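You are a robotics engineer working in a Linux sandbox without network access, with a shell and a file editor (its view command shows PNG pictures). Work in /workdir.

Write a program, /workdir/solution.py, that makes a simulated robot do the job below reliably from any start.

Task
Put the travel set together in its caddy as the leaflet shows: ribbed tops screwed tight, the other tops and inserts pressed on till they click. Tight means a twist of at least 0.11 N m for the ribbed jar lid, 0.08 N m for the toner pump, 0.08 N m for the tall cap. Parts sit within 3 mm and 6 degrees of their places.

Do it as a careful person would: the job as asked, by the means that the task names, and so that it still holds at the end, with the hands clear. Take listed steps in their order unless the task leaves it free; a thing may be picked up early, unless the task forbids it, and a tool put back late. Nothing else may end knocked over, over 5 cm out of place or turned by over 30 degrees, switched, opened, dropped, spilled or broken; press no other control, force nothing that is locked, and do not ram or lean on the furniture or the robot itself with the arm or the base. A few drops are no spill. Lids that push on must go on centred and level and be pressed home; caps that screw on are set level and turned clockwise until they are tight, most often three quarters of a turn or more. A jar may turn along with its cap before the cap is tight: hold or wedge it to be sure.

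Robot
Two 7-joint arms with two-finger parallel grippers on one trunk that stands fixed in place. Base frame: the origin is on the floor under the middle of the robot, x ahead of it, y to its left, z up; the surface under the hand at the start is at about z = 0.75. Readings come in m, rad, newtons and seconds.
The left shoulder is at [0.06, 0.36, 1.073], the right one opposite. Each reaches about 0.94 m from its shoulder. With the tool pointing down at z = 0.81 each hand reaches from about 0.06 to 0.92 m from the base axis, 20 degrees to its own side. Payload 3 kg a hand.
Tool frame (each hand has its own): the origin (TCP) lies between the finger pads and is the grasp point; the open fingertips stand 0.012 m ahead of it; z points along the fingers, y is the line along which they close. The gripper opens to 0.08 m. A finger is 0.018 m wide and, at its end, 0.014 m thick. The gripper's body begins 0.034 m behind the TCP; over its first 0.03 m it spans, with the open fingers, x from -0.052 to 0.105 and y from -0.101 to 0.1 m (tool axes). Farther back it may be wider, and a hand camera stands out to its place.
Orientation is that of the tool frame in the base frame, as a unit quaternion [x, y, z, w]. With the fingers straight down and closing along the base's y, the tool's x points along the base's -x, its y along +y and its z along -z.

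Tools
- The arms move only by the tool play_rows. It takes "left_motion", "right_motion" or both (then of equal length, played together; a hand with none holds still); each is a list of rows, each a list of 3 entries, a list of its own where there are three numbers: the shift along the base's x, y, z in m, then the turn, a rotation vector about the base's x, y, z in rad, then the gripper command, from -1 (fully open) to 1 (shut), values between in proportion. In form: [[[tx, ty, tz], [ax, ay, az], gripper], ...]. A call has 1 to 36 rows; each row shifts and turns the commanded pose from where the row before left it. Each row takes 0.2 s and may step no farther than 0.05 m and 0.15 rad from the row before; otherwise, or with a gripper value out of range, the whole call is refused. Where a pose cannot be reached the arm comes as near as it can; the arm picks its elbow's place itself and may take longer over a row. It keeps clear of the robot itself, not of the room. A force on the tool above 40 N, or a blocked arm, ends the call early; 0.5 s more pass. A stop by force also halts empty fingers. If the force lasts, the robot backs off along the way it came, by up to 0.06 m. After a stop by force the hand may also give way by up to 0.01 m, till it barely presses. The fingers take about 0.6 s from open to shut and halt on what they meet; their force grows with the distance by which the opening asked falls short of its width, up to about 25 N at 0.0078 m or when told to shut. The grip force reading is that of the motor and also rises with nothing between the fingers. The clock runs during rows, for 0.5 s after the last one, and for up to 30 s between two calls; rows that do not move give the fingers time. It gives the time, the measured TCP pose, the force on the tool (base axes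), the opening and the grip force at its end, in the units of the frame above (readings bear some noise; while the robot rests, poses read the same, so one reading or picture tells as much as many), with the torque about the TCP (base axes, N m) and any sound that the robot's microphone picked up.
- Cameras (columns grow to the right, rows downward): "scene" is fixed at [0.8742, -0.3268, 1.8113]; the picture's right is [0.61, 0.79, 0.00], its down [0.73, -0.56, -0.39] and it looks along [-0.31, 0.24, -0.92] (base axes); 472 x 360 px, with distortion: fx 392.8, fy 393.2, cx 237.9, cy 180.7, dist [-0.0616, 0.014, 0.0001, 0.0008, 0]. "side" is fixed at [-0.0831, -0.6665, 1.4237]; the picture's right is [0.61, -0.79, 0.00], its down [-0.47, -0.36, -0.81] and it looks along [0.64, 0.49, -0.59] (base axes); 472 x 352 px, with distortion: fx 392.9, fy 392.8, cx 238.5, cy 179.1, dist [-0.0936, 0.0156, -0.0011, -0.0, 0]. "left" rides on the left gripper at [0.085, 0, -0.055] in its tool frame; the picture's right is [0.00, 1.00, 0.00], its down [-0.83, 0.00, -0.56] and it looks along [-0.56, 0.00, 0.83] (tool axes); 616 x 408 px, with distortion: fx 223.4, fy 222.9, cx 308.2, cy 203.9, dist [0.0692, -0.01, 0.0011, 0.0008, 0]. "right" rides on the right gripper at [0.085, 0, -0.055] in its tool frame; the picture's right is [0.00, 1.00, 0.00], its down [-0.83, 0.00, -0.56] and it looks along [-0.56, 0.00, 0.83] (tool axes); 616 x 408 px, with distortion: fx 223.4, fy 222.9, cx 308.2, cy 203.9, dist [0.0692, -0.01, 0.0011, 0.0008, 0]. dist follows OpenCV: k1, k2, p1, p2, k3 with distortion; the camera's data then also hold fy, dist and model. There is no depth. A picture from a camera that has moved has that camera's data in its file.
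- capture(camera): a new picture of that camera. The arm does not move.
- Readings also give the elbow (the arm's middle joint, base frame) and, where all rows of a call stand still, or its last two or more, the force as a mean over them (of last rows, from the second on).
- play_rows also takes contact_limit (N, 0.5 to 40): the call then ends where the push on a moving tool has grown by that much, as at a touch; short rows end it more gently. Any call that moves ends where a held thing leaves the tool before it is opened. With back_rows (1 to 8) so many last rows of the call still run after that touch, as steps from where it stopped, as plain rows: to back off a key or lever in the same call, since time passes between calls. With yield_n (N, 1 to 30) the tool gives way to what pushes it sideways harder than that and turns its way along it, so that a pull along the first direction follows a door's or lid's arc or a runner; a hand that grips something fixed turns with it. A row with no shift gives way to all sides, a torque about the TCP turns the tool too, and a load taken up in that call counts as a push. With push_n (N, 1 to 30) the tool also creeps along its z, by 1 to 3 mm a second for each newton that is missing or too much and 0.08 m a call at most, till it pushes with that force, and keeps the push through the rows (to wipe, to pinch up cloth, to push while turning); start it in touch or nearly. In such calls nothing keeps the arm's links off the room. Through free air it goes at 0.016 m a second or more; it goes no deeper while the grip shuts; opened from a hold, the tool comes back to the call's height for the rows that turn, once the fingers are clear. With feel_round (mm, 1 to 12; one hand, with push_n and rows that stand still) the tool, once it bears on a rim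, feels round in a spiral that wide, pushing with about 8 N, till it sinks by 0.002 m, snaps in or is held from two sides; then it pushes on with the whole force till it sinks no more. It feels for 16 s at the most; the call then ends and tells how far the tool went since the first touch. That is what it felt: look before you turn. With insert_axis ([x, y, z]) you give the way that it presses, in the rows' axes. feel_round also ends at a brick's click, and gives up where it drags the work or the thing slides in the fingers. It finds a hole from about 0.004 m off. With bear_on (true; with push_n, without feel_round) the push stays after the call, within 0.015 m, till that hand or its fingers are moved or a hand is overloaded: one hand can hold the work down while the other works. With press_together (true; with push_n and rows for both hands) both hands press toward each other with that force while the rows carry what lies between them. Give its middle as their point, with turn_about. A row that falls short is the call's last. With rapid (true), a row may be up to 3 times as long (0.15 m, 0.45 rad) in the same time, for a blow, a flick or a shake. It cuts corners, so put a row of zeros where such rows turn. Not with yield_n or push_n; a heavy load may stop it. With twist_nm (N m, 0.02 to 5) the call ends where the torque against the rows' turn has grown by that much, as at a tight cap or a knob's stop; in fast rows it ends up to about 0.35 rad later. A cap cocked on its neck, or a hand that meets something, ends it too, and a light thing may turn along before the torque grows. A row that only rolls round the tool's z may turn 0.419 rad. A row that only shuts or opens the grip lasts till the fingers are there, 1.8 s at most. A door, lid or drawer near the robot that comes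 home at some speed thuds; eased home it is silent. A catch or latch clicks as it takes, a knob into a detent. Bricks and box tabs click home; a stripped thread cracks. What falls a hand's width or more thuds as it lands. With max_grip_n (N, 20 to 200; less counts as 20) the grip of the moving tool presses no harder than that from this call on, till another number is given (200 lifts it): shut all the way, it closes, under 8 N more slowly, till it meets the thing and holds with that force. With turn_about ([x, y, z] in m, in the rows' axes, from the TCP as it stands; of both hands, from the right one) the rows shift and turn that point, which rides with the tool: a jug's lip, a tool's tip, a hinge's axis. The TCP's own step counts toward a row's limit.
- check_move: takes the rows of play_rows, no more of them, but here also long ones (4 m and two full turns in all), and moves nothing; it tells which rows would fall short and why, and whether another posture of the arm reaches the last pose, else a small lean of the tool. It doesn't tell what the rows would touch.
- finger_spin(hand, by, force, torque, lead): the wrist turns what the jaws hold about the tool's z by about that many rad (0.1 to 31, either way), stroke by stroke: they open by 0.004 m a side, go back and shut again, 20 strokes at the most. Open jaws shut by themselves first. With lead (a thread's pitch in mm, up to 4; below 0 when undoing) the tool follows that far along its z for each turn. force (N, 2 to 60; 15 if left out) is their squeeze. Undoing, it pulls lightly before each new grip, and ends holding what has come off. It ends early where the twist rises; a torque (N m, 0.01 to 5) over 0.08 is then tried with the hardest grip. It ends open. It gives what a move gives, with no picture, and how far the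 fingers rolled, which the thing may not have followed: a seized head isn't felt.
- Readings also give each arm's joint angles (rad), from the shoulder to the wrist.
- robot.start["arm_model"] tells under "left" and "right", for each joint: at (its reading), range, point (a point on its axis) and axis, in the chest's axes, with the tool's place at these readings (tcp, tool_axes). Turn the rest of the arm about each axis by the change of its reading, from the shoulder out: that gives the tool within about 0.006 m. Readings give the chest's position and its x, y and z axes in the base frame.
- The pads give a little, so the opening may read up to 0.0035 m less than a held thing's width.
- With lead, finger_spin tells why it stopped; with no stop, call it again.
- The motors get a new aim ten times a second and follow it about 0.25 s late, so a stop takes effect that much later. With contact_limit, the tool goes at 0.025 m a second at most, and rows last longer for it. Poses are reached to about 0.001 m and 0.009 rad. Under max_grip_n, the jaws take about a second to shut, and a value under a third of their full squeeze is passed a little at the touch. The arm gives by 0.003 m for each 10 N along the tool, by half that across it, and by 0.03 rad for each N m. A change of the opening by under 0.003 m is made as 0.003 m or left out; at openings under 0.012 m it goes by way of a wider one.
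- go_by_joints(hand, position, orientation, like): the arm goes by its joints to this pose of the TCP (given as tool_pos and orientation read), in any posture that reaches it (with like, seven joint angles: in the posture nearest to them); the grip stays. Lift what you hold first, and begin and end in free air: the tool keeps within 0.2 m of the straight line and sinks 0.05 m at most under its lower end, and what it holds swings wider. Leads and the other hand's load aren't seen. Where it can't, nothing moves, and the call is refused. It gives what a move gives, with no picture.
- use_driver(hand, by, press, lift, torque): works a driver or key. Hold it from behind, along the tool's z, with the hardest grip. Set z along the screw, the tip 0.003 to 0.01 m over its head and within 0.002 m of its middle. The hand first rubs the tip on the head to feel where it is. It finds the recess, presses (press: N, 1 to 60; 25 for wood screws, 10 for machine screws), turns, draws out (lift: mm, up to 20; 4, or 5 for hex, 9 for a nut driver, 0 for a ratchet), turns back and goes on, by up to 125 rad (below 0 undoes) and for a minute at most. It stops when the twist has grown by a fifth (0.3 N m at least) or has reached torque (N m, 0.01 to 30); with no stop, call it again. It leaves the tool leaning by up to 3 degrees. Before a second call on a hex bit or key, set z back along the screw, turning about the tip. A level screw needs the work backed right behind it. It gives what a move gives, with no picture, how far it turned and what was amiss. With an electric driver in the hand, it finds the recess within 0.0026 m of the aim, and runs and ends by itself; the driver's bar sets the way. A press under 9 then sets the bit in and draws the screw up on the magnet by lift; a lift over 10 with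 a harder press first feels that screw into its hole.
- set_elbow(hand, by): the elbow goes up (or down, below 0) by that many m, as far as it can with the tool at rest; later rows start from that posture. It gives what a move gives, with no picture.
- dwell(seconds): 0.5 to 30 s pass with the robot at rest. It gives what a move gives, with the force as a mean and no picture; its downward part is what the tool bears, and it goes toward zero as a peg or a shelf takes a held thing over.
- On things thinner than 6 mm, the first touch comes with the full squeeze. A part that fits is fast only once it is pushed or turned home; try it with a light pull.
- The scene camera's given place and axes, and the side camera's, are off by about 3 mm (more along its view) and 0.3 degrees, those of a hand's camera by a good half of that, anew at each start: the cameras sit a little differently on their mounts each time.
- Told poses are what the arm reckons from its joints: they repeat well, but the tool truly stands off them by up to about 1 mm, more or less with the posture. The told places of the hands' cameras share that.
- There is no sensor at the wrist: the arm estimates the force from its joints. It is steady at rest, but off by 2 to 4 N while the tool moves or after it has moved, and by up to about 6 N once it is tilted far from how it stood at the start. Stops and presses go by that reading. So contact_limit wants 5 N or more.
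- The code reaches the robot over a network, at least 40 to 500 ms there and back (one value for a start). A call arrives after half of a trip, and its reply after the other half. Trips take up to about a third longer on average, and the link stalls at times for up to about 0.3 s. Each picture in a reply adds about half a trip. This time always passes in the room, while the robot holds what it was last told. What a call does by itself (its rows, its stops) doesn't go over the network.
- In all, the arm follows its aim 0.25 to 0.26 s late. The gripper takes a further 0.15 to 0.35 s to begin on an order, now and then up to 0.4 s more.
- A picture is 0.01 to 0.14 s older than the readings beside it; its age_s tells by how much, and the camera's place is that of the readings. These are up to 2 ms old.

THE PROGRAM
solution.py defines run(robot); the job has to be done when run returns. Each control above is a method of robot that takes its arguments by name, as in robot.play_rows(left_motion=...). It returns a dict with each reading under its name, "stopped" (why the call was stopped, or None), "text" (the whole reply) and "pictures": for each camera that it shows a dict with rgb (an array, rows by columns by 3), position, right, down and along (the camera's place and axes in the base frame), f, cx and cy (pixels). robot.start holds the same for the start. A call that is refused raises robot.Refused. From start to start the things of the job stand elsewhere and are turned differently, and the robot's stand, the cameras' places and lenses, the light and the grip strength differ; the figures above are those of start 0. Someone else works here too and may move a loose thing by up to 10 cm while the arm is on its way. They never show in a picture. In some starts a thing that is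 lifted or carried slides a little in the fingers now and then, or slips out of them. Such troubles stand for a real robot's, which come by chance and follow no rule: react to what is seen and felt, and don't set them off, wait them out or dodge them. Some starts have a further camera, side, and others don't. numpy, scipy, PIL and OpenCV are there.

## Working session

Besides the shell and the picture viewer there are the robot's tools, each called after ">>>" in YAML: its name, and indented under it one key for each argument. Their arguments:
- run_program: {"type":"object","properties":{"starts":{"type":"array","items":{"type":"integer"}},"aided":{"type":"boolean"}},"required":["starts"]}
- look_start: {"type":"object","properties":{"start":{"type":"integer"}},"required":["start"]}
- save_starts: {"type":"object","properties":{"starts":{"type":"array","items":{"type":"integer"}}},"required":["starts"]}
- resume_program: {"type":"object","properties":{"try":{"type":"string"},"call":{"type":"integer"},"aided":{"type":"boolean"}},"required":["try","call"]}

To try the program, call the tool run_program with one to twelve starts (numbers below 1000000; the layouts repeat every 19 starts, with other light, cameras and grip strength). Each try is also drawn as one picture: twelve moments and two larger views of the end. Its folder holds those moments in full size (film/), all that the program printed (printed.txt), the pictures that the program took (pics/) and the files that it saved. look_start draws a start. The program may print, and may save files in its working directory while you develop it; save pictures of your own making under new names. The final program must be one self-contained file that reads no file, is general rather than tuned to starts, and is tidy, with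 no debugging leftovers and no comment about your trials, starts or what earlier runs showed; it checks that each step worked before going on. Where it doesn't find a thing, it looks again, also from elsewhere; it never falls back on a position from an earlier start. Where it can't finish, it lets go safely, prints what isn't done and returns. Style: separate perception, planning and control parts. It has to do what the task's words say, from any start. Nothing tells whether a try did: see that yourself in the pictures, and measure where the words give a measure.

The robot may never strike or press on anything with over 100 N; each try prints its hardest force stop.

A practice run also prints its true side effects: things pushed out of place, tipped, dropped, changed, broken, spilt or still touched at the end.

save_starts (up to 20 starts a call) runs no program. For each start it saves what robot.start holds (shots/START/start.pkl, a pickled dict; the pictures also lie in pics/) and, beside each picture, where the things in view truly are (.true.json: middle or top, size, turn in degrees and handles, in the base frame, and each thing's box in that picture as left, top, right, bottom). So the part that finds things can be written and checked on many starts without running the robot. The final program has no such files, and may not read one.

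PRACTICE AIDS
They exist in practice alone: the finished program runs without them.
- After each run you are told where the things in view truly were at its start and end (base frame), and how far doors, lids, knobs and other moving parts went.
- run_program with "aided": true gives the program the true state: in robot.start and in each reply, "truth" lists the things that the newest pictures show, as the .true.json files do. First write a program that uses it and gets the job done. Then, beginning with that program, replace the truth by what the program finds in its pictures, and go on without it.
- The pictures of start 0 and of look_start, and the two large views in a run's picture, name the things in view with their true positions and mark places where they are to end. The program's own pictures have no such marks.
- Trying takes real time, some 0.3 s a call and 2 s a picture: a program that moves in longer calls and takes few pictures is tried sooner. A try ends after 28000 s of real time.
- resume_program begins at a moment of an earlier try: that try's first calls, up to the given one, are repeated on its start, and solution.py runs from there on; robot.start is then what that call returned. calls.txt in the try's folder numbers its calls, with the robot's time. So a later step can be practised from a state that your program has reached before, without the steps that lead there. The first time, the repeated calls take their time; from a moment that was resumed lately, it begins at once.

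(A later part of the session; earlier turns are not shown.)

```bash
cd /workdir; cat src/e2_assembler.py
```

```text
OVERVIEWS = {"right": [(0.34, -0.32), (0.5, -0.25)], "left": [(0.34, 0.24), (0.5, 0.15)]}
ROUND_A_MAT = [(-0.1, 0.13), (0.07, 0.1), (0.07, -0.1), (-0.1, -0.1), (-0.06, -0.26)]
ROUND_A_SPOT = [(-0.09, 0.08), (0.05, 0.0), (-0.09, -0.08)]
RIGHT_MAT_PARTS = {"roller ball", "talc shaker", "brush handle", "tall cap", "sifter", "brush head", "talc cap", "wide cover"}
MOVES, SETBACKS = 14, 5  # in one go at a part
PATIENCE = 3600  # s
STROKES = 140


class Assembler:
    """Does the job part by part, with one arm at work and the other parked."""

    def __init__(self, robot):
        chest = pose(np.array(robot.start["chest axes"]).T, robot.start["chest position"])
        self.arms = {hand: Arm(robot, hand) for hand in HANDS}
        self.scene, self.start_time = Scene(), robot.start["time_s"]
        self.observer, self.setbacks, self.failed_goes = Observer(self.scene), [], []
        self.planner = Planner(self.scene, {hand: Kinematics(robot.start["arm_model"][hand], chest) for hand in HANDS})

    # Getting about

    def go(self, arm, goal, bound_for=None):
        """Takes a hand to a pose, over the things on the table, in a posture that suits the pose it is bound for."""
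        route = self.planner.route(arm.hand, arm.posture, arm.aim, goal, arm.boxes, bound_for)
        if route is None:
            raise Setback(f"there is no way for the {arm.hand} hand")
        arm.parked = False
        if arm.move(*route.first) and route.posture is not None:
            self.swing(arm, route.posture, route.then[0])
            arm.move(*route.then)
        if arm.stopped or np.linalg.norm(arm.tool[:3, 3] - goal[:3, 3]) > 10 * MM:
            arm.back_out()
            raise Setback(f"the {arm.hand} hand did not get through")

    def swing(self, arm, posture, goal, splits=2):
        """Goes by the joints, in several parts if the robot finds no way for the whole."""
        if arm.swing(goal, posture):
            return
        if not splits:
            raise Setback(f"the {arm.hand} arm cannot change its posture")
        halfway = (arm.posture + posture) / 2
        self.swing(arm, halfway, self.planner.kinematics[arm.hand].tools(halfway)[0], splits - 1)
        self.swing(arm, posture, goal, splits - 1)

    def park(self, arm):
        if not arm.parked:
            self.go(arm, PARKED[arm.hand])
            arm.parked = True

    def use(self, hand):
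        """The arm of that hand, once the other one is out of its way."""
        self.park(self.arms[HANDS[hand == "left"]])
        return self.arms[hand]

    def nearest_first(self, place):
        return sorted(HANDS, key=lambda hand: np.linalg.norm(self.planner.kinematics[hand].points[0] - place))

    # Looking

    def look_from(self, arm, goal, bound_for=None):
        self.go(arm, goal, bound_for)
        return arm.look()

    def look_around(self, arm, centre, places):
        """Pictures from above the places, which are given from a centre, outward being the hand's own side."""
        views, centre = [], np.array([*centre[:2], TABLE])
        for ahead, outward in places:
            offset = np.array([ahead, outward if arm.hand == "left" else -outward, 0])
            goal = self.planner.viewpoint(arm.hand, arm.posture, centre + offset + 0.24 * UP, centre + offset * [0, 0.7, 0])
            if goal is not None:
                views.append(self.look_from(arm, goal))
        return views

    def look_from_aside(self, arm, hover, target, boxes, bound_for=None):
        """A picture of a target from beside a hover pose, in a list that is empty if there is no room for that."""
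        aside = self.planner.second_view(arm.hand, hover, target, boxes, bound_for)
        return [] if aside is None else [self.look_from(arm, aside, bound_for)]

    def inspect(self, arm, name, tool, hover, target, opening):
        """On the way to a tool pose, pictures of a target: from aside, and from the hover pose with that opening."""
        views = self.look_from_aside(arm, hover, target, np.vstack([arm.boxes, hull(opening)]), tool)
        arm.opening = opening
        views.append(self.look_from(arm, hover, tool))
        self.observer.check_neighbours(views, name)
        return views

    def overview(self):
        """Finds the fixtures roughly, from high above, and returns each hand's pictures."""
        views = {hand: [] for hand in HANDS}
        for attempt in range(2):
            for hand, places in OVERVIEWS.items():
                arm, axes = self.use(hand), pointing_down(0, 10 * DEG)
                arm.opening = 0.08
                eye = np.array([*places[attempt], 1.17])
                views[hand].append(self.look_from(arm, pose(axes, eye - axes @ CAMERA_MOUNT[:3, 3])))
                arm.calibrate(views[hand])
            if self.observer.find_fixtures(views["left"] + views["right"]):
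                return views
        raise Setback("the caddy, the mats or the leaflet are not to be seen")

    def survey(self):
        """Finds everything on the table. Each part is looked for round its usual mat first."""
        views = self.overview()
        for hand in HANDS:
            views[hand] += self.look_around(self.use(hand), self.scene.poses[f"{hand} mat"][:3, 3], ROUND_A_MAT)
            self.arms[hand].calibrate(views[hand])
        self.observer.find_fixtures(views["left"] + views["right"])
        for hand, (_, mat) in zip(HANDS, self.scene.mats):
            names = [name for name in self.scene.agenda if (name in RIGHT_MAT_PARTS) == (hand == "right") and name not in UNITS]
            self.observer.find_parts(names, views[hand], mat[:3, 3], 0.25)
        return True

    def search(self, name):
        """Looks for a missing part: first where it was last seen, then over both mats, at last on its own seat."""
        place = self.scene.missing[name]
        near, far = self.nearest_first(place)
        rounds = [(near, place, ROUND_A_SPOT, 0.2)]
        rounds += [(hand, self.scene.poses[f"{hand} mat"][:3, 3], ROUND_A_MAT, 0.35) for hand in (near, far)]
        for hand, centre, places, reach in rounds:
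            views = self.look_around(self.use(hand), centre, places)
            if views:
                self.observer.check_neighbours(views)
                self.observer.find_parts(list(self.scene.missing), views, centre, reach)
            if name in self.scene.poses:
                return
        if STEPS[name].onto in ("caddy", *self.scene.placed):
            views = self.look_closely(apply(self.scene.seat(name), SHAPES[name].heart), 0.06 * level(np.pi / 2))
            if views:
                self.observer.measure_seated(name, views)
        self.scene.missing.pop(name, None)

    def look_closely(self, target, offset):
        """Pictures of a target from two places, which lie by that offset to either side of it."""
        arm, views = self.use(self.nearest_first(target)[0]), []
        for way in (-1, 1):
            goal = self.planner.viewpoint(arm.hand, arm.posture, target + way * offset + 0.14 * UP, target)
            if goal is not None:
                views.append(self.look_from(arm, goal))
        return views

    def look_into(self, name):
        """Looks at a lying cap from both ends to see which of them is open."""
        T = self.scene.poses[name]
        views = self.look_closely(apply(T, SHAPES[name].heart), 0.11 * level(heading(T[:3, 2])))
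        if views and self.observer.confirm(name, views):
            self.observer.orient(name, views)

    def check_well(self, name):
        """Looks whether the parts in a well still stand in it. If they don't, they are to be looked for."""
        scene, stack = self.scene, self.scene.stack(name)
        for way in (90, 0):
            target = scene.poses[stack[0]][:3, 3] + stacked(stack).heart
            views = self.look_closely(target, 0.07 * level(way * DEG))
            if not views or self.observer.follow_socket(name, "seat", views):
                return True
            self.observer.find_caddy(views + self.look_around(self.use(self.nearest_first(target)[0]), target, ROUND_A_SPOT))
        scene.lose_stack(stack)
        return False

    def check_set(self):
        """Looks the caddy over, and tells whether all that was put in it still stands there."""
        centre = self.scene.poses["caddy"][:3, 3]
        views = self.look_around(self.use(self.nearest_first(centre)[0]), centre, ROUND_A_SPOT)
        bases = [name for name in self.scene.placed if name in WELLS]
        return all([views and self.observer.follow_socket(name, "seat", views) or self.check_well(name) for name in bases])

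    # Picking and placing

    def approach(self, plan, opening):
        """Brings a hand to a part as planned, if a close look shows the part where it was thought to be.

        Returns the arm and the tool pose, adjusted to what was seen."""
        arm, name, shape = self.use(plan.hand), plan.name, SHAPES[plan.name]
        expected = self.scene.poses[name]
        views = self.inspect(arm, name, plan.tool, backed_off(plan.tool, standoff(name)), apply(expected, shape.heart), opening)
        if not self.observer.confirm(name, views) or self.scene.missing:
            raise Surprise(f"the {', '.join(self.scene.missing)} has been moved")
        tool = self.scene.poses[name] @ inverse(expected) @ plan.tool
        if apart(shape, self.scene.poses[name], expected) > 12 * MM or not self.planner.still_fits(name, tool, opening):
            raise Surprise(f"the {name} is not quite where it seemed to be")
        arm.move(backed_off(tool, standoff(name)), tool, contact_limit=TOUCH + 1)
        if np.linalg.norm(arm.tool[:3, 3] - tool[:3, 3]) > 3 * MM:
            arm.move(backed_off(tool, standoff(name)))
            raise Setback(f"the fingers met something on their way to the {name}")
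        return arm, tool

    def pick(self, plan):
        """Takes a part up, and returns the arm that holds it."""
        name, opening = plan.name, self.planner.opening(plan.name, plan.tool, plan.grip.width)
        arm, tool = self.approach(plan, opening)
        if not arm.hold(name, plan.grip.displaced(inverse(arm.tool) @ tool)):
            arm.set_opening(opening)
            arm.move(backed_off(tool, standoff(name)))
            raise Setback(f"the fingers did not get hold of the {name}")
        lift = self.planner.lift(name, self.scene.poses[name])
        del self.scene.poses[name]
        arm.move(raised(arm.aim, lift), step=0.015)
        return arm

    def shove(self, plan):
        """Pushes a part along. It then has to be found anew."""
        arm, tool = self.approach(plan, 0.0)
        arm.move(shifted(tool, plan.shift), step=4 * MM, contact_limit=TOUCH + 3)
        clear = shifted(arm.aim, -4 * MM * unit(plan.shift))
        self.scene.lose(plan.name, apply(self.scene.poses[plan.name], SHAPES[plan.name].heart) + clear[:3, 3] - tool[:3, 3])
        arm.move(clear, backed_off(clear, standoff(plan.name)), step=0.025)

    def release_pose(self, arm, goals):
        tool = self.planner.release(arm.hand, arm.posture, arm.load, arm.grip, goals)
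        if tool is None:
            raise Setback(f"the {arm.load} cannot be brought to its place as it is held")
        return tool

    def check_grip(self, arm, view):
        arm.grip = Grip(self.observer.grip_seen(arm.load, arm.grip.pose, view), arm.grip.width)

    def leave(self, arm, name, T):
        """Lets go of a part, which then has that pose, draws the hand back and feels whether it has clung to a pad."""
        width = arm.grip.width
        self.scene.put(name, T)
        for tries_left in (2, 1, 0):
            arm.let_go(self.planner.opening(name, arm.tool, width, WIDE_PLAY))
            start = arm.aim
            arm.move(backed_off(start, standoff(name)), step=0.025)
            if not (tries_left and arm.meets(width)):
                break
            arm.move(start, contact_limit=TOUCH)

    def set_down(self, arm, goals):
        """Stands or lays the held part on the table."""
        name = arm.load
        for _ in range(2):
            grip, tool = arm.grip.pose, self.release_pose(arm, goals)
            self.check_grip(arm, self.look_from(arm, raised(tool, 0.03), tool))
            if turn_between(arm.grip.pose, grip) < 4 * DEG:
                break
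        T = tool @ grip
        tool = shifted(tool, T[:3, 3] - (tool @ arm.grip.pose)[:3, 3])
        arm.move(raised(tool, 8 * MM), contact_limit=TOUCH)
        if not arm.stopped:
            arm.move(raised(tool, -MM), step=1.5 * MM, contact_limit=TOUCH)
        self.leave(arm, name, settled(SHAPES[name], T, self.scene.mats, np.inf))

    def find_socket(self, arm, kind):
        """Hovers over the socket of the held part, measures both, and returns the tool pose that seats the part."""
        name, shape = arm.load, SHAPES[arm.load]
        for _ in range(4):
            grip, depth = arm.grip.pose, self.scene.depth(name, kind)
            tool = self.release_pose(arm, self.planner.socket(name, kind))
            expected = tool @ grip
            views = self.inspect(arm, name, tool, raised(tool, depth + HOVER), expected[:3, 3] + depth * UP, 0.0)
            self.check_grip(arm, views[-1])
            if self.observer.follow_socket(name, kind, views):
                if turn_between(arm.grip.pose, grip) < 6 * DEG:
                    return aligned(shape, self.scene.socket(name, kind), expected) @ inverse(arm.grip.pose)
            elif kind != "stand":
                self.observer.find_caddy(self.look_around(arm, expected[:3, 3], ROUND_A_SPOT) or views)
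        if kind != "stand" and self.scene.stack(name):
            self.scene.lose_stack(self.scene.stack(name))
        raise Setback(f"the place for the {name} is not to be seen")

    def feel_in(self, arm, rest, overrun, tolerance):
        """Lowers the held part to its rest, and tells how far short of that it stopped.

        While it stops on a rim, it is set down again a little to each side in turn, and at last in the middle."""
        asides = [shifted(rest, spread * MM * level(heading(rest[:3, 0]) + way * DEG))
                  for spread in (0.9, 1.7) for way in (0, 180, 60, 240, 120, 300)]
        for count, goal in enumerate([rest, *asides, rest]):
            if count:
                above = raised(arm.aim, 1.5 * MM + max(GIVE * arm.force[2], 0))
                arm.move(above, raised(goal, above[2, 3] - goal[2, 3]))
            arm.move(raised(goal, -overrun), step=(2.5 if arm.aim[2, 3] > rest[2, 3] + 0.03 else 1.5) * MM, contact_limit=TOUCH)
            short = arm.tool[2, 3] - rest[2, 3]
            if arm.clicked or short < tolerance:
                break
        return short

    def insert(self, arm, kind):
        """Brings the held part into its socket until it rests there, on its catch or on its thread.

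        Returns the height of the TCP at which the part is right home. A screw top that seems to stand high on its
        neck is let go and looked at, since lifting it would take the bottle along if it has caught after all."""
        name, step = arm.load, STEPS[arm.load]
        travel, fit = (step.travel, step.fit) if kind == "seat" else (8 * MM, "loose")
        for _ in range(2):
            tool, depth = self.find_socket(arm, kind), self.scene.depth(name, kind)
            arm.move(raised(tool, depth + 0.02), raised(tool, depth + 5 * MM), step=0.015)
            arm.clicked = False
            overrun, tolerance = (MM, 0.35 * (depth - travel)) if fit == "loose" else (3 * MM, min(2 * MM, (depth - travel) / 2))
            short = self.feel_in(arm, raised(tool, travel), overrun, tolerance)
            upside_down = SHAPES[name].clear and short > depth - travel - 4 * MM
            if fit == "click" and short >= tolerance and not upside_down:
                arm.press((12, 18), max(tool[2, 3], arm.tool[2, 3] - travel) - MM)
            if arm.clicked or short < tolerance:
                return tool[2, 3]
            if fit == "screw" and short < depth - travel - 4 * MM:
                self.leave(arm, name, self.scene.seat(name))
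                self.look_at_seat(arm, name)
                raise Surprise(f"the {name} stands high on its neck")
            arm.move(raised(arm.aim, arm.tool[2, 3] + depth + 0.01 - arm.aim[2, 3]), step=0.015)
            if upside_down:
                arm.grip = Grip(flipped(SHAPES[name], arm.grip.pose), arm.grip.width)
                raise Surprise(f"the {name} is upside down")
        raise Setback(f"the {name} does not go in")

    # Making fast

    def click_on(self, arm, name, home):
        """Presses a part home, first in the grip and then with the shut fingertips, and tells whether it clicked."""
        seat = self.scene.seat(name)
        arm.press((12, 19, 25), home - MM)
        self.leave(arm, name, seat)
        if not arm.clicked:
            tips = apply(seat, [0, 0, SHAPES[name].height]) + 12 * MM * UP
            arm.set_opening(0.0)
            arm.move(pose(pointing_down(heading(-arm.tool[:3, 0])), tips + (STEPS[name].travel + 6 * MM) * UP), step=0.02)
            arm.press((25, 34), tips[2] - MM)
            arm.move(raised(arm.aim, 0.035))
        return arm.clicked

    def grip_seated(self, arm, name, foot):
        """Grips a cap in the caddy whose foot is at that place."""
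        tool, width = pose(pointing_down(heading(-arm.aim[:3, 0])), foot + STEPS[name].hold * UP), STEPS[name].width
        if arm.width < width:
            arm.set_opening(self.planner.opening(name, tool, width))
        arm.move(raised(tool, max(arm.aim[2, 3] - tool[2, 3], 0)), tool, contact_limit=TOUCH + 1)
        if not arm.hold(name, standing_grips(name, True)[0]):
            arm.set_opening(width + FINGER_PLAY)
            arm.move(raised(arm.aim, standoff(name)), step=0.025)
            self.scene.lose(name, foot)
            raise Setback(f"the fingers lost the {name}")

    def regrip(self, arm, name, foot, back):
        """Opens the fingers round a cap, turns them back by an angle and grips it again. Returns the angle reached."""
        arm.let_go(self.planner.opening(name, arm.tool, arm.grip.width, WIDE_PLAY))
        arm.set_opening(arm.grip.width + FINGER_PLAY)
        back = arm.twist(back, foot, 0.14)
        self.grip_seated(arm, name, foot)
        return back

    def screw_on(self, arm, name, run):
        """Turns a cap clockwise, briskly for the run and then in short steps, and tells whether it came tight.

        A push keeps the caddy from turning along, and a round bottle until its thread is at its end. Such a bottle is
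        then turned on until the fingers have room to open wide."""
        step, seat = STEPS[name], self.scene.seat(name)
        thread, axis, square = 2 * np.pi * step.turns, seat[:3, 3], SHAPES[step.onto].square
        stride, options = (10 * DEG, dict(push_n=12, max_grip_n=24)) if square else (30 * DEG, dict(push_n=16))
        ahead, behind = self.planner.turning_range(arm.hand, arm.posture, arm.tool, name)
        turned, feel = 0.0, ThreadFeel()
        for _ in range(STROKES):
            roomy = square or self.planner.opening(name, arm.tool, step.width, WIDE_PLAY) > step.width + 0.8 * WIDE_PLAY
            if feel.tight and roomy or turned > 2 * thread + np.pi:
                break
            if ahead < stride * (1 if feel.height else 2):
                foot = axis + step.travel * max(1 - turned / thread, 0) * UP
                back = self.regrip(arm, name, foot, min(behind, max(run - turned, 0) + 20 * stride))
                ahead, behind, feel.height = ahead + back, behind - back, None
            if turned < run - stride:
                done = -arm.twist(-min(ahead, run - turned), axis, 0.14, push_n=7, twist_nm=0.3)
                run = run * (not arm.stopped)
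            else:
                done = -arm.twist(-min(ahead, stride), axis, 0.09, **options)
                feel.note(done, arm.tool[2, 3], arm.torque[2], square)
            turned, ahead, behind = turned + done, ahead - done, behind + done
        self.leave(arm, name, seat)
        return feel.tight

    def square_up(self, arm, name):
        """Turns a square bottle by its cap from the stop at which screwing has left it to the middle of its well's play."""
        scene, bottle, askew = self.scene, STEPS[name].onto, -WELL_PLAY
        for _ in range(2):
            seat = scene.seat(name)
            self.grip_seated(arm, name, seat[:3, 3])
            arm.twist(-askew, seat[:3, 3], 0.03)
            self.leave(arm, name, seat)
            scene.carry(scene.stack(name), scene.seat(bottle))
            self.observer.follow_socket(name, "seat", [arm.look()])
            askew = wrapped(heading(scene.poses[bottle][:3, 0]) - heading(scene.poses["caddy"][:3, 0]), np.pi / 2)
            if abs(askew) < 3.5 * DEG:
                break

    def look_at_seat(self, arm, name):
        """Looks at a part that has been put on its seat, if need be from a second side. Notes where it is."""
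        hover, views = arm.aim, [arm.look()]
        self.observer.measure_seated(name, views)
        if not self.scene.on_seat(name):
            self.observer.measure_seated(name, views + self.look_from_aside(arm, hover, self.scene.seat(name)[:3, 3], arm.boxes))
            self.go(arm, hover)

    def screw_home(self, arm, name):
        """Screws a cap on, and once more if it is then seen to stand too high. Tells whether it came tight."""
        tight = self.screw_on(arm, name, 2 * np.pi * STEPS[name].turns - 35 * DEG)
        self.look_at_seat(arm, name)
        if self.scene.on_socket(name) and not self.scene.on_seat(name):
            self.grip_seated(arm, name, self.scene.poses[name][:3, 3])
            tight = self.screw_on(arm, name, 0)
        return tight and (name in self.scene.missing or self.scene.on_socket(name))

    def fasten(self, arm, name, home):
        """Lets the inserted part go or makes it fast. It counts as placed if it is heard, felt or seen to be so."""
        scene, step = self.scene, STEPS[name]
        if step.fit == "screw":
            sure = self.screw_home(arm, name)
        elif step.fit == "click":
            sure = self.click_on(arm, name, home)
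            if not sure:
                self.look_at_seat(arm, name)
        else:
            self.leave(arm, name, scene.seat(name))
            self.look_at_seat(arm, name)
            sure = scene.on_seat(name)
        if not sure:
            if step.fit == "loose" or not scene.on_socket(name):
                raise Setback(f"the {name} is not in its place")
            scene.doubtful.append(name)
        unseen = name in scene.missing
        scene.settle(name)
        if unseen:
            self.check_well(name)
        elif step.fit == "screw" and SHAPES[step.onto].square:
            self.square_up(arm, name)

    def fasten_where_it_is(self, plan):
        """Makes a part fast that already rests on its catch or its thread; lifting it might take its carrier along."""
        name, seat = plan.name, self.scene.seat(plan.name)
        arm, _ = self.approach(plan, self.planner.opening(name, plan.tool, plan.grip.width))
        self.grip_seated(arm, name, np.r_[seat[:2, 3], self.scene.poses[name][2, 3]])
        self.fasten(arm, name, seat[2, 3] + STEPS[name].hold)

    # The job

    def deliver(self, arm, goals):
        """Takes the held part to one of the goals."""
        name, kind = arm.load, goals.kind
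        if kind == "floor":
            self.set_down(arm, goals)
        elif kind == "seat":
            self.fasten(arm, name, self.insert(arm, kind))
        else:
            self.insert(arm, kind)
            self.leave(arm, name, self.scene.socket(name, kind))

    def put_aside(self, arm):
        """Puts the held part where it can well be taken anew; failing that, on any free spot."""
        name = arm.load
        for goals in itertools.chain(self.planner.rests(name), [None]):
            goals = goals or self.planner.rests_as_held(name, (arm.aim @ arm.grip.pose)[:3, :3])
            if self.planner.release(arm.hand, arm.posture, name, arm.grip, goals) is not None:
                self.attempt(self.deliver, arm, goals)
            if not arm.load:
                break

    def lower(self, arm):
        """The last resort for freeing a hand: the part is let go on whatever is under it."""
        start = arm.aim
        arm.move(raised(start, TABLE - start[2, 3]), step=5 * MM, contact_limit=TOUCH)
        self.scene.lose(arm.load, arm.tool[:3, 3])
        arm.let_go(min(arm.grip.width + FINGER_PLAY, 0.08))
        arm.move(start)

    def free_hands(self):
        for arm, means in itertools.product(self.arms.values(), (self.put_aside, self.put_aside, self.lower)):
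            if arm.load:
                self.attempt(means, arm)

    def attempt(self, action, *arguments):
        """Does something that may go wrong in any way, and returns its result, or None if it did go wrong."""
        try:
            return action(*arguments)
        except Exception as setback:
            print(f"Setback: {setback}.")
            if isinstance(setback, Slip):
                self.scene.lose(setback.name, setback.place)

    def carry_out(self, plan):
        scene, name, shape = self.scene, plan.name, SHAPES[plan.name]
        if name not in scene.loose:
            scene.loosen(name)
        if shape.bore and not shape.clear and lies(scene.poses[name]) and name not in scene.oriented:
            self.look_into(name)
        elif isinstance(plan, Shove):
            self.shove(plan)
        elif plan.goals.kind == "seat" and STEPS[name].fit != "loose" and scene.on_socket(name):
            self.fasten_where_it_is(plan)
        else:
            self.deliver(self.pick(plan), plan.goals)

    def advance(self, name):
        """Does the next thing on the way to placing a part, and tells whether there was one. Failed plans are noted."""
        scene = self.scene
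        if name not in scene.poses and name not in scene.missing:
            scene.lose(name, scene.poses["right mat" if name in RIGHT_MAT_PARTS else "left mat"][:3, 3])
        while scene.missing:
            self.search(next(iter(scene.missing)))
        plan = name in scene.poses and self.planner.next_move(name, name in self.failed_goes)
        try:
            if plan:
                self.carry_out(plan)
        except Setback as setback:
            self.setbacks.append(plan.name)
            if not isinstance(setback, Surprise) or self.setbacks.count(plan.name) > 2:
                self.planner.failures.append(plan)
            raise
        return bool(plan)

    def due(self, name):
        """Whether a part is the next one that its well needs, and there is time left."""
        waiting = [other for other in self.scene.agenda if well_of(other) == well_of(name)]
        return [name] == waiting[:1] and max(arm.time for arm in self.arms.values()) - self.start_time < PATIENCE

    def pursue(self, name):
        """Works on a part until it is in place, there is nothing left to try or the setbacks pile up."""
        outcomes = []
        while self.due(name) and False not in outcomes and outcomes.count(None) < SETBACKS and len(outcomes) < MOVES:
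            outcomes.append(self.attempt(self.advance, name))
            self.free_hands()

    def place(self, name):
        """Places a part; if that does not succeed, the whole table is looked over anew for a second go."""
        self.pursue(name)
        if self.due(name):
            self.attempt(self.survey)
            self.pursue(name)

    def place_all(self):
        """Places the parts in the leaflet's order, and then comes back to those that gave trouble."""
        self.failed_goes = []
        while names := [name for name in self.scene.agenda if self.due(name) and self.failed_goes.count(name) < 3]:
            name = min(names, key=self.failed_goes.count)
            self.place(name)
            self.failed_goes += [name] * self.due(name)

    def work(self):
        """Surveys the table, puts the set together and looks it over; what has come out again is put back."""
        if any(self.attempt(self.survey) for _ in range(2)):
            for _ in range(3):
                self.place_all()
                if self.attempt(self.check_set) is not False:
                    break

    def finish(self):
        """Lets go of what is still held, takes the hands away and reports."""
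        self.free_hands()
        for arm in self.arms.values():
            self.attempt(self.park, arm)
        left_over = self.scene.agenda
        if left_over:
            print(f"Not done: {', '.join(left_over)}.")
        if self.scene.doubtful:
            print(f"In place, but not sure to be fast: {', '.join(self.scene.doubtful)}.")
        if not left_over and not self.scene.doubtful:
            print("The travel set is complete.")


def run(robot):
    assembler = Assembler(robot)
    try:
        assembler.work()
    finally:
        assembler.finish()
```

```bash
cd /workdir; cat src/c5_scene.py; cat t_srch.py; cat z_dev.py; cat z_drop.py; cat ed.py
```

```text
def bare_ground(views, table, mats):
    """Points of the table top and its mats, each with the radius of the empty ground round it."""
    cell = 5 * MM
    grid, within = raster(table, cell, 3 * cell)
    places, total = np.dstack([grid, np.full(grid.shape[:2], (TABLE + MAT) / 2)]), 0
    for view in views:
        tones = sample(view.tones, view.project(places))
        seen = in_sight(view, places.reshape(-1, 3)).reshape(grid.shape[:2])
        total = total + seen * np.where(likeness(tones, "wood") + likeness(tones, "mat") > 4 * STRAY, 1, -0.7)
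    empty = (total > 0) | (floor_under(places, mats) > TABLE)
    empty = cv2.morphologyEx(empty.astype(np.uint8), cv2.MORPH_CLOSE, np.ones((3, 3)))
    inland = cv2.distanceTransform(within.astype(np.uint8), cv2.DIST_L2, 5) * cell - 0.025
    radii = np.minimum(cv2.distanceTransform(empty, cv2.DIST_L2, 5) * cell, inland)
    return places[::3, ::3].reshape(-1, 3), radii[::3, ::3].ravel()


class Scene:
    """What is known about the things on the table."""

    def __init__(self):
        self.poses = {}
        self.placed = []
        self.doubtful = []
        self.units = []
        self.lifted_out = []
        self.missing = {}
        self.oriented = set()
        self.table = self.bare = None

    @property
    def mats(self):
        return [(SHAPES[name], self.poses[name]) for name in ("left mat", "right mat") if name in self.poses]

    @property
    def slabs(self):
        """The flat things on which a part may come to rest."""
        return [*self.mats, (SHAPES["caddy"], self.poses["caddy"])]

    @property
    def loose(self):
        return [name for name in self.poses if name in STEPS and name not in self.placed]

    @property
    def agenda(self):
        """The parts and the units that have yet to be placed, in the leaflet's order."""
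        within = {part: name for name in self.units for part in UNITS[name]}
        return list(dict.fromkeys(within.get(name, name) for name in ORDER if name not in self.placed))

    def put(self, name, T):
        """Notes where a part is. The ball always counts as upright."""
        self.poses[name] = pose(None, apply(T, SHAPES[name].middle) - SHAPES[name].middle) if name == "roller ball" else rigid(T)
        self.missing.pop(name, None)

    def lose(self, name, place):
        """Notes that a part has to be looked for round a place."""
        self.poses.pop(name, None)
        self.oriented.discard(name)
        self.placed = [part for part in self.placed if part != name]
        self.missing[name] = place

    def lose_stack(self, stack):
        """Notes that the parts in a well have come out of it. Those that are fast on each other go on as a unit."""
        place = self.poses[stack[0]][:3, 3]
        for name in stack:
            self.lose(name, place)
        for name in [name for name, parts in UNITS.items() if set(parts) <= set(stack)][-1:]:
            self.missing = {name: place, **{part: spot for part, spot in self.missing.items() if part not in UNITS[name]}}
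            self.units.append(name)

    def liftable(self):
        """The units and single parts in the wells that hold together for sure and have not been lifted out before."""
        names = {**{(name,): name for name in ORDER}, **{parts: name for name, parts in UNITS.items()}}
        stacks = (self.stack(name) for name in self.placed if name in WELLS and name not in self.lifted_out)
        return [names[stack] for stack in stacks if stack in names and set(stack).isdisjoint(self.doubtful)]

    def loosen(self, name):
        """Counts a unit or a single part that stands in its well as loose again."""
        parts = UNITS.get(name, (name,))
        self.poses = {**{other: T for other, T in self.poses.items() if other not in parts}, name: self.poses[parts[0]]}
        self.placed = [part for part in self.placed if part not in parts]
        self.units, self.lifted_out = self.units + [name] * (name in UNITS), [*self.lifted_out, *parts]

    def settle(self, name):
        """Notes that a part or a unit is in its place."""
        seen, self.units = self.poses.pop(name, None), [other for other in self.units if other != name]
        for part in UNITS.get(name, (name,)):
            self.put(part, seen if STEPS[part].onto == "caddy" else self.seat(part))
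            self.placed.append(part)

    def carry(self, names, T):
        """Moves things together, so that the first of them gets that pose."""
        motion = T @ inverse(self.poses[names[0]])
        self.poses.update({name: rigid(motion @ self.poses[name]) for name in names})

    def things(self, ignore=()):
        """The shapes and poses of all that rises above the mats."""
        return [(SHAPES[name], T) for name, T in self.poses.items() if name not in ignore and not name.endswith("mat")]

    def obstacles(self, ignore=()):
        """Points on the things; the basket counts as taller for its handles and wares."""
        clouds = [apply(T, shape.sparse_cloud * [1, 1, 1.25 if shape is SHAPES["basket"] else 1])
                  for shape, T in self.things(ignore)]
        return np.vstack([np.zeros((0, 3)), *clouds])

    def seat(self, name):
        """Where a part belongs, going by the nearest of its carriers that is in place."""
        onto, (x, y) = STEPS[name].onto, WELLS.get(name, (0, 0))
        base = self.poses[onto] if onto == "caddy" or onto in self.placed else self.seat(onto)
        return base @ pose(None, [x * MM, y * MM, STEPS[name].seat])

    def socket(self, name, kind):
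        """The pose of a part in its "seat", or of the pump as it hangs in its "stand" or loose in the bottle's "neck"."""
        if kind == "stand":
            return self.poses["pump stand"] @ PUMP_IN_STAND
        return raised(self.seat(name), (kind == "neck") * STEPS[name].travel)

    def on_seat(self, name):
        return name in self.poses and apart(SHAPES[name], self.poses[name], self.seat(name)) < 2.5 * MM

    def on_socket(self, name):
        """Whether a part is on its seat, or about as high above it as its catch or its thread begins."""
        heights = np.linspace(0, STEPS[name].travel, 4) if name in self.poses else ()
        return any(apart(SHAPES[name], self.poses[name], raised(self.seat(name), height)) < 3 * MM for height in heights)

    def holders(self, name, kind):
        """The things that make up the socket of a part."""
        return ("pump stand",) if kind == "stand" else ("caddy", *self.stack(name))

    def depth(self, name, kind):
        """How far the foot of a part in its socket is below the socket's rim."""
        rim = max(self.poses[part][2, 3] + SHAPES[part].height for part in self.holders(name, kind))
        return rim - self.socket(name, kind)[2, 3]

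    def stack(self, name):
        """The parts that are in place in the well where this one belongs, the lowest first."""
        return tuple(part for part in self.placed if well_of(part) == well_of(name))

    def loose_near(self, places, but):
        """The loose parts near any of the places, those first that are the most in a hand's way."""
        gaps = {}
        for name in set(self.loose) - {but}:
            cloud = apply(self.poses[name], SHAPES[name].sparse_cloud)
            distances = np.linalg.norm(cloud[:, None, :2] - np.array(places)[:, :2], axis=2).min(1)
            if distances.min() < 0.13:
                gaps[name] = (distances - 2 * (cloud[:, 2] - TABLE)).min()
        return sorted(gaps, key=gaps.get)

    def free_spots(self, name, shun):
        """A few flat, empty spots with their costs: the more room round them and the nearer to the part, the better."""
        reach, (points, radii) = SHAPES[name].reach, self.bare
        flat = floor_under(points, self.mats, reach + 6 * MM) == floor_under(points, self.mats, -reach - 6 * MM)
        points = points[flat & (radii > reach + 6 * MM)]
        points[:, 2] = floor_under(points, self.mats)
        gaps = cKDTree(self.obstacles((name,))[:, :2]).query(points[:, :2])[0] - reach
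        origin = self.poses.get(name, self.poses["caddy"])[:3, 3]
        costs = 2 * np.linalg.norm(points - origin, axis=1) + 0.03 / np.clip(gaps, MM, 0.12)
        from_mats = np.min([np.abs(apply(inverse(mat), points)[:, :2]).max(1) for _, mat in self.mats], axis=0)
        costs[(gaps < 12 * MM) | (from_mats > 0.3) | (points[:, 0] > self.poses["leaflet"][0, 3])] = np.inf
        for place in shun:
            costs[np.linalg.norm(points[:, :2] - place[:2], axis=1) < 0.14 + reach] = np.inf
        spots = []
        while len(spots) < 12 and np.isfinite(costs).any():
            spots.append((costs.min(), points[costs.argmin()]))
            costs[np.linalg.norm(points - spots[-1][1], axis=1) < 0.06] = np.inf
        return spots


"""re-runs find_part on the search events of the given runs; prints worth and error"""
from logv import *
import collections
KNOWN={('41_8','talc cap'):(582,-199,826)}
def events(r,cap=7):
    R=Run(r); n=collections.Counter()
    for e in R.ops('find_parts'):
        names=e['args'][0]
        if len(names)>2: continue
        name=names[0]; t=tru(e,name); truth=np.array(t['centre']) if t else None
        if (r,name) in KNOWN and e['call']<1100: truth=np.array(KNOWN[r,name])/1000
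        if ' with ' in name: continue
        n[name]+=1
        if n[name]<=cap: yield R,e,name,truth
def one(R,e,name,truth):
    S=R.scene(e); S.poses.pop(name,None); O=Observer(S); views=[R.view(v) for v in e['args'][1]]; centre,reach=e['args'][2:4]; t0=time.time()
    fit=O.find_part(name,views,centre,reach) if 'views' in Observer.find_part.__code__.co_varnames[:3] else O.find_part(name,O.evidence(views,(name,)),centre,reach)
    c=apply(fit.pose,SHAPES[name].middle); err=np.linalg.norm(c-truth)*1000 if truth is not None else -1
    near=truth is not None and np.abs(truth-centre)[:2].max()<reach and truth[2]>0.7
    return '%s %d %s %s w%.2f s%.2f err %.0f %s t%.0f cpu %.0f'%(R.dir[-11:].replace('start','').strip('/0s'),e['call'],name,'IN' if near else '?' if truth is None else 'out',fit.worth,fit.support,err,(c*1000).round().astype(int),tilt_of(fit.pose)/DEG,time.time()-t0)
if __name__=='__main__':
    for r in sys.argv[1:]:
        for x in events(r): print(one(*x),flush=True)


# ---- development only ----
import pickle, time, traceback, builtins
LOG, PICS, STATE = [], [0], {}
def print(*a):
    LOG.append(dict(op='print', t=STATE.get('t'), call=STATE.get('n'), args=(' '.join(map(str, a)),)))
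    import sys
    x = sys.exc_info()[1]
    if x is not None and not isinstance(x, Setback): LOG[-1]['args'] = ('CRASH ' + traceback.format_exc()[-900:],)
def _plain(x):
    if isinstance(x, View): return ('view', x.index, x.hand, x.opening, x.tool, x.mount, x.gain, x.load and (x.load_name, x.load[1]))
    if isinstance(x, Shape): return 'shape'
    if isinstance(x, (list, tuple)): return type(x)(_plain(v) for v in x)
    if isinstance(x, (Arm,)): return x.hand
    if isinstance(x, Transfer): return ('plan', x.name, x.hand, x.tool, x.grip.pose, x.grip.width, x.goals.kind)
    if isinstance(x, Goals): return x.kind
    if isinstance(x, Shove): return ('plan', x.name, x.hand, x.tool, x.shift, np.linalg.norm(x.shift), 'shove')
    if isinstance(x, Exception): return str(x)
    return x
def _wrap(cls, name, scene=True):
    f = getattr(cls, name)
    def g(self, *a, **k):
        S = self.scene; e = dict(op=name, t=STATE.get('t'), call=STATE.get('n'), args=_plain(a), before=dict(S.poses), placed=list(S.placed), truth=STATE.get('truth')); LOG.append(e); c = time.process_time()
        try:
            r = f(self, *a, **k); e['result'] = _plain(r); return r
        except Exception as x:
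            e['error'] = repr(x); raise
        finally:
            e['after'] = dict(S.poses); e['cpu'] = time.process_time() - c; e['t1'] = STATE.get('t'); e['call1'] = STATE.get('n')
    setattr(cls, name, g)
for _n in [n for n in vars(Observer) if not n.startswith('_') and n not in ('evidence', 'CLOSE', 'follow', 'follow_fixture', 'follow_caddy', 'find_part') and callable(getattr(Observer, n))]: _wrap(Observer, _n)
for _n in ('pick', 'insert', 'feel_in', 'set_down', 'click_on', 'screw_on', 'square_up', 'search', 'find_socket', 'place', 'survey', 'put_aside', 'shove', 'leave'):
    if hasattr(Assembler, _n): _wrap(Assembler, _n)
_wrap(Planner, 'next_move')
_look = Arm.look
def look(self):
    v = _look(self); v.index = STATE['n']; v.load_name = self.load; return v
Arm.look = look
class Recorder:
    def __init__(s, robot): s.r = robot; s.start = robot.start; s.Refused = robot.Refused; STATE['n'] = 0
    def __getattr__(s, name):
        def f(**k):
            e = dict(op='call', name=name, k=k); LOG.append(e)
            try: o = getattr(s.r, name)(**k)
            except s.Refused as x:
                e['refused'] = str(x); raise
            STATE['n'] += 1; STATE['t'] = o.get('time_s', STATE.get('t')); e['call'] = STATE['n']
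            if o.get('truth'): STATE['truth'] = o['truth']
            e['reply'] = {a: b for a, b in o.items() if a not in ('pictures', 'arm_model')}
            return o
        return f
_run, _init = run, Assembler.__init__
def init(self, robot): _init(self, robot); STATE['job'] = self
Assembler.__init__ = init
def run(robot):
    try: _run(Recorder(robot))
    except Exception: print('CRASH', traceback.format_exc())
    S = STATE['job'].scene; said = [e['args'][0] for e in LOG if e['op'] == 'print']
    builtins.print('t=%.0f cpu=%.0f setbacks=%d %s' % (STATE['t'], time.process_time(), sum(s.startswith('Setback') for s in said), ' '.join(s[:90] for s in said if not s.startswith('Setback'))))
    pickle.dump(dict(log=LOG, table=S.table, bare=S.bare), open('log.pkl', 'wb'))


# ---- development only: lets go of some parts on the way, to practise the recovery ----
_pick, _play = Assembler.pick, Arm.play
DROP = dict(rng=None, rows=None, done=[])
def _pick_d(self, plan):
    if DROP['rng'] is None: DROP['rng'] = np.random.default_rng([SALT, int(abs(self.scene.poses['caddy'][0, 3]) * 1e6)])
    rng = DROP['rng']
    DROP['rows'] = int(rng.integers(2, 22)) if rng.random() < CHANCE and DROP['done'].count(plan.name) < 1 else None
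    return _pick(self, plan)
def _play_d(self, poses, **options):
    if self.load and not options and DROP['rows'] is not None and differ(poses[0], poses[-1]):
        if len(poses) - 1 > DROP['rows']:
            k, name, DROP['rows'] = DROP['rows'], self.load, None
            DROP['done'].append(name); poses = poses[:k + 4]; wide = min(self.grip.width + 6 * MM, 0.08)
            rows = [[(B[:3, 3] - A[:3, 3]).tolist(), rotvec_of(B[:3, :3] @ A[:3, :3].T).tolist(), 1 - (wide if i >= k else 0) / 0.04]
                    for i, (A, B) in enumerate(itertools.pairwise(poses))][:33]
            self.read(self.robot.play_rows(**{f"{self.hand}_motion": rows + [[[0, 0, 0], [0, 0, 0], 1 - wide / 0.04]] * 3}))
            self.aim, self.trail = self.tool, poses
            return _play(self, [self.aim] * 3)
        DROP['rows'] -= len(poses) - 1
    if options: DROP['rows'] = DROP['rows'] if 'max_grip_n' in options else (None if self.load else DROP['rows'])
    return _play(self, poses, **options)
Assembler.pick, Arm.play = _pick_d, _play_d
import glob
def sub(prefix, old, new, count=1):
    f=glob.glob(f'/workdir/src/{prefix}*.py')[0]; s=open(f).read()
    assert s.count(old)>=1, (prefix, old[:60], 'not found')
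    assert count!=1 or s.count(old)==1, (prefix, old[:60], s.count(old))
    open(f,'w').write(s.replace(old,new))
def between(prefix, first, nxt, new):
    """replaces from the text first up to (not including) the text nxt"""
    f=glob.glob(f'/workdir/src/{prefix}*.py')[0]; s=open(f).read()
    i=s.index(first); j=s.index(nxt,i+len(first)) if nxt else len(s)
    open(f,'w').write(s[:i]+new+s[j:])
```

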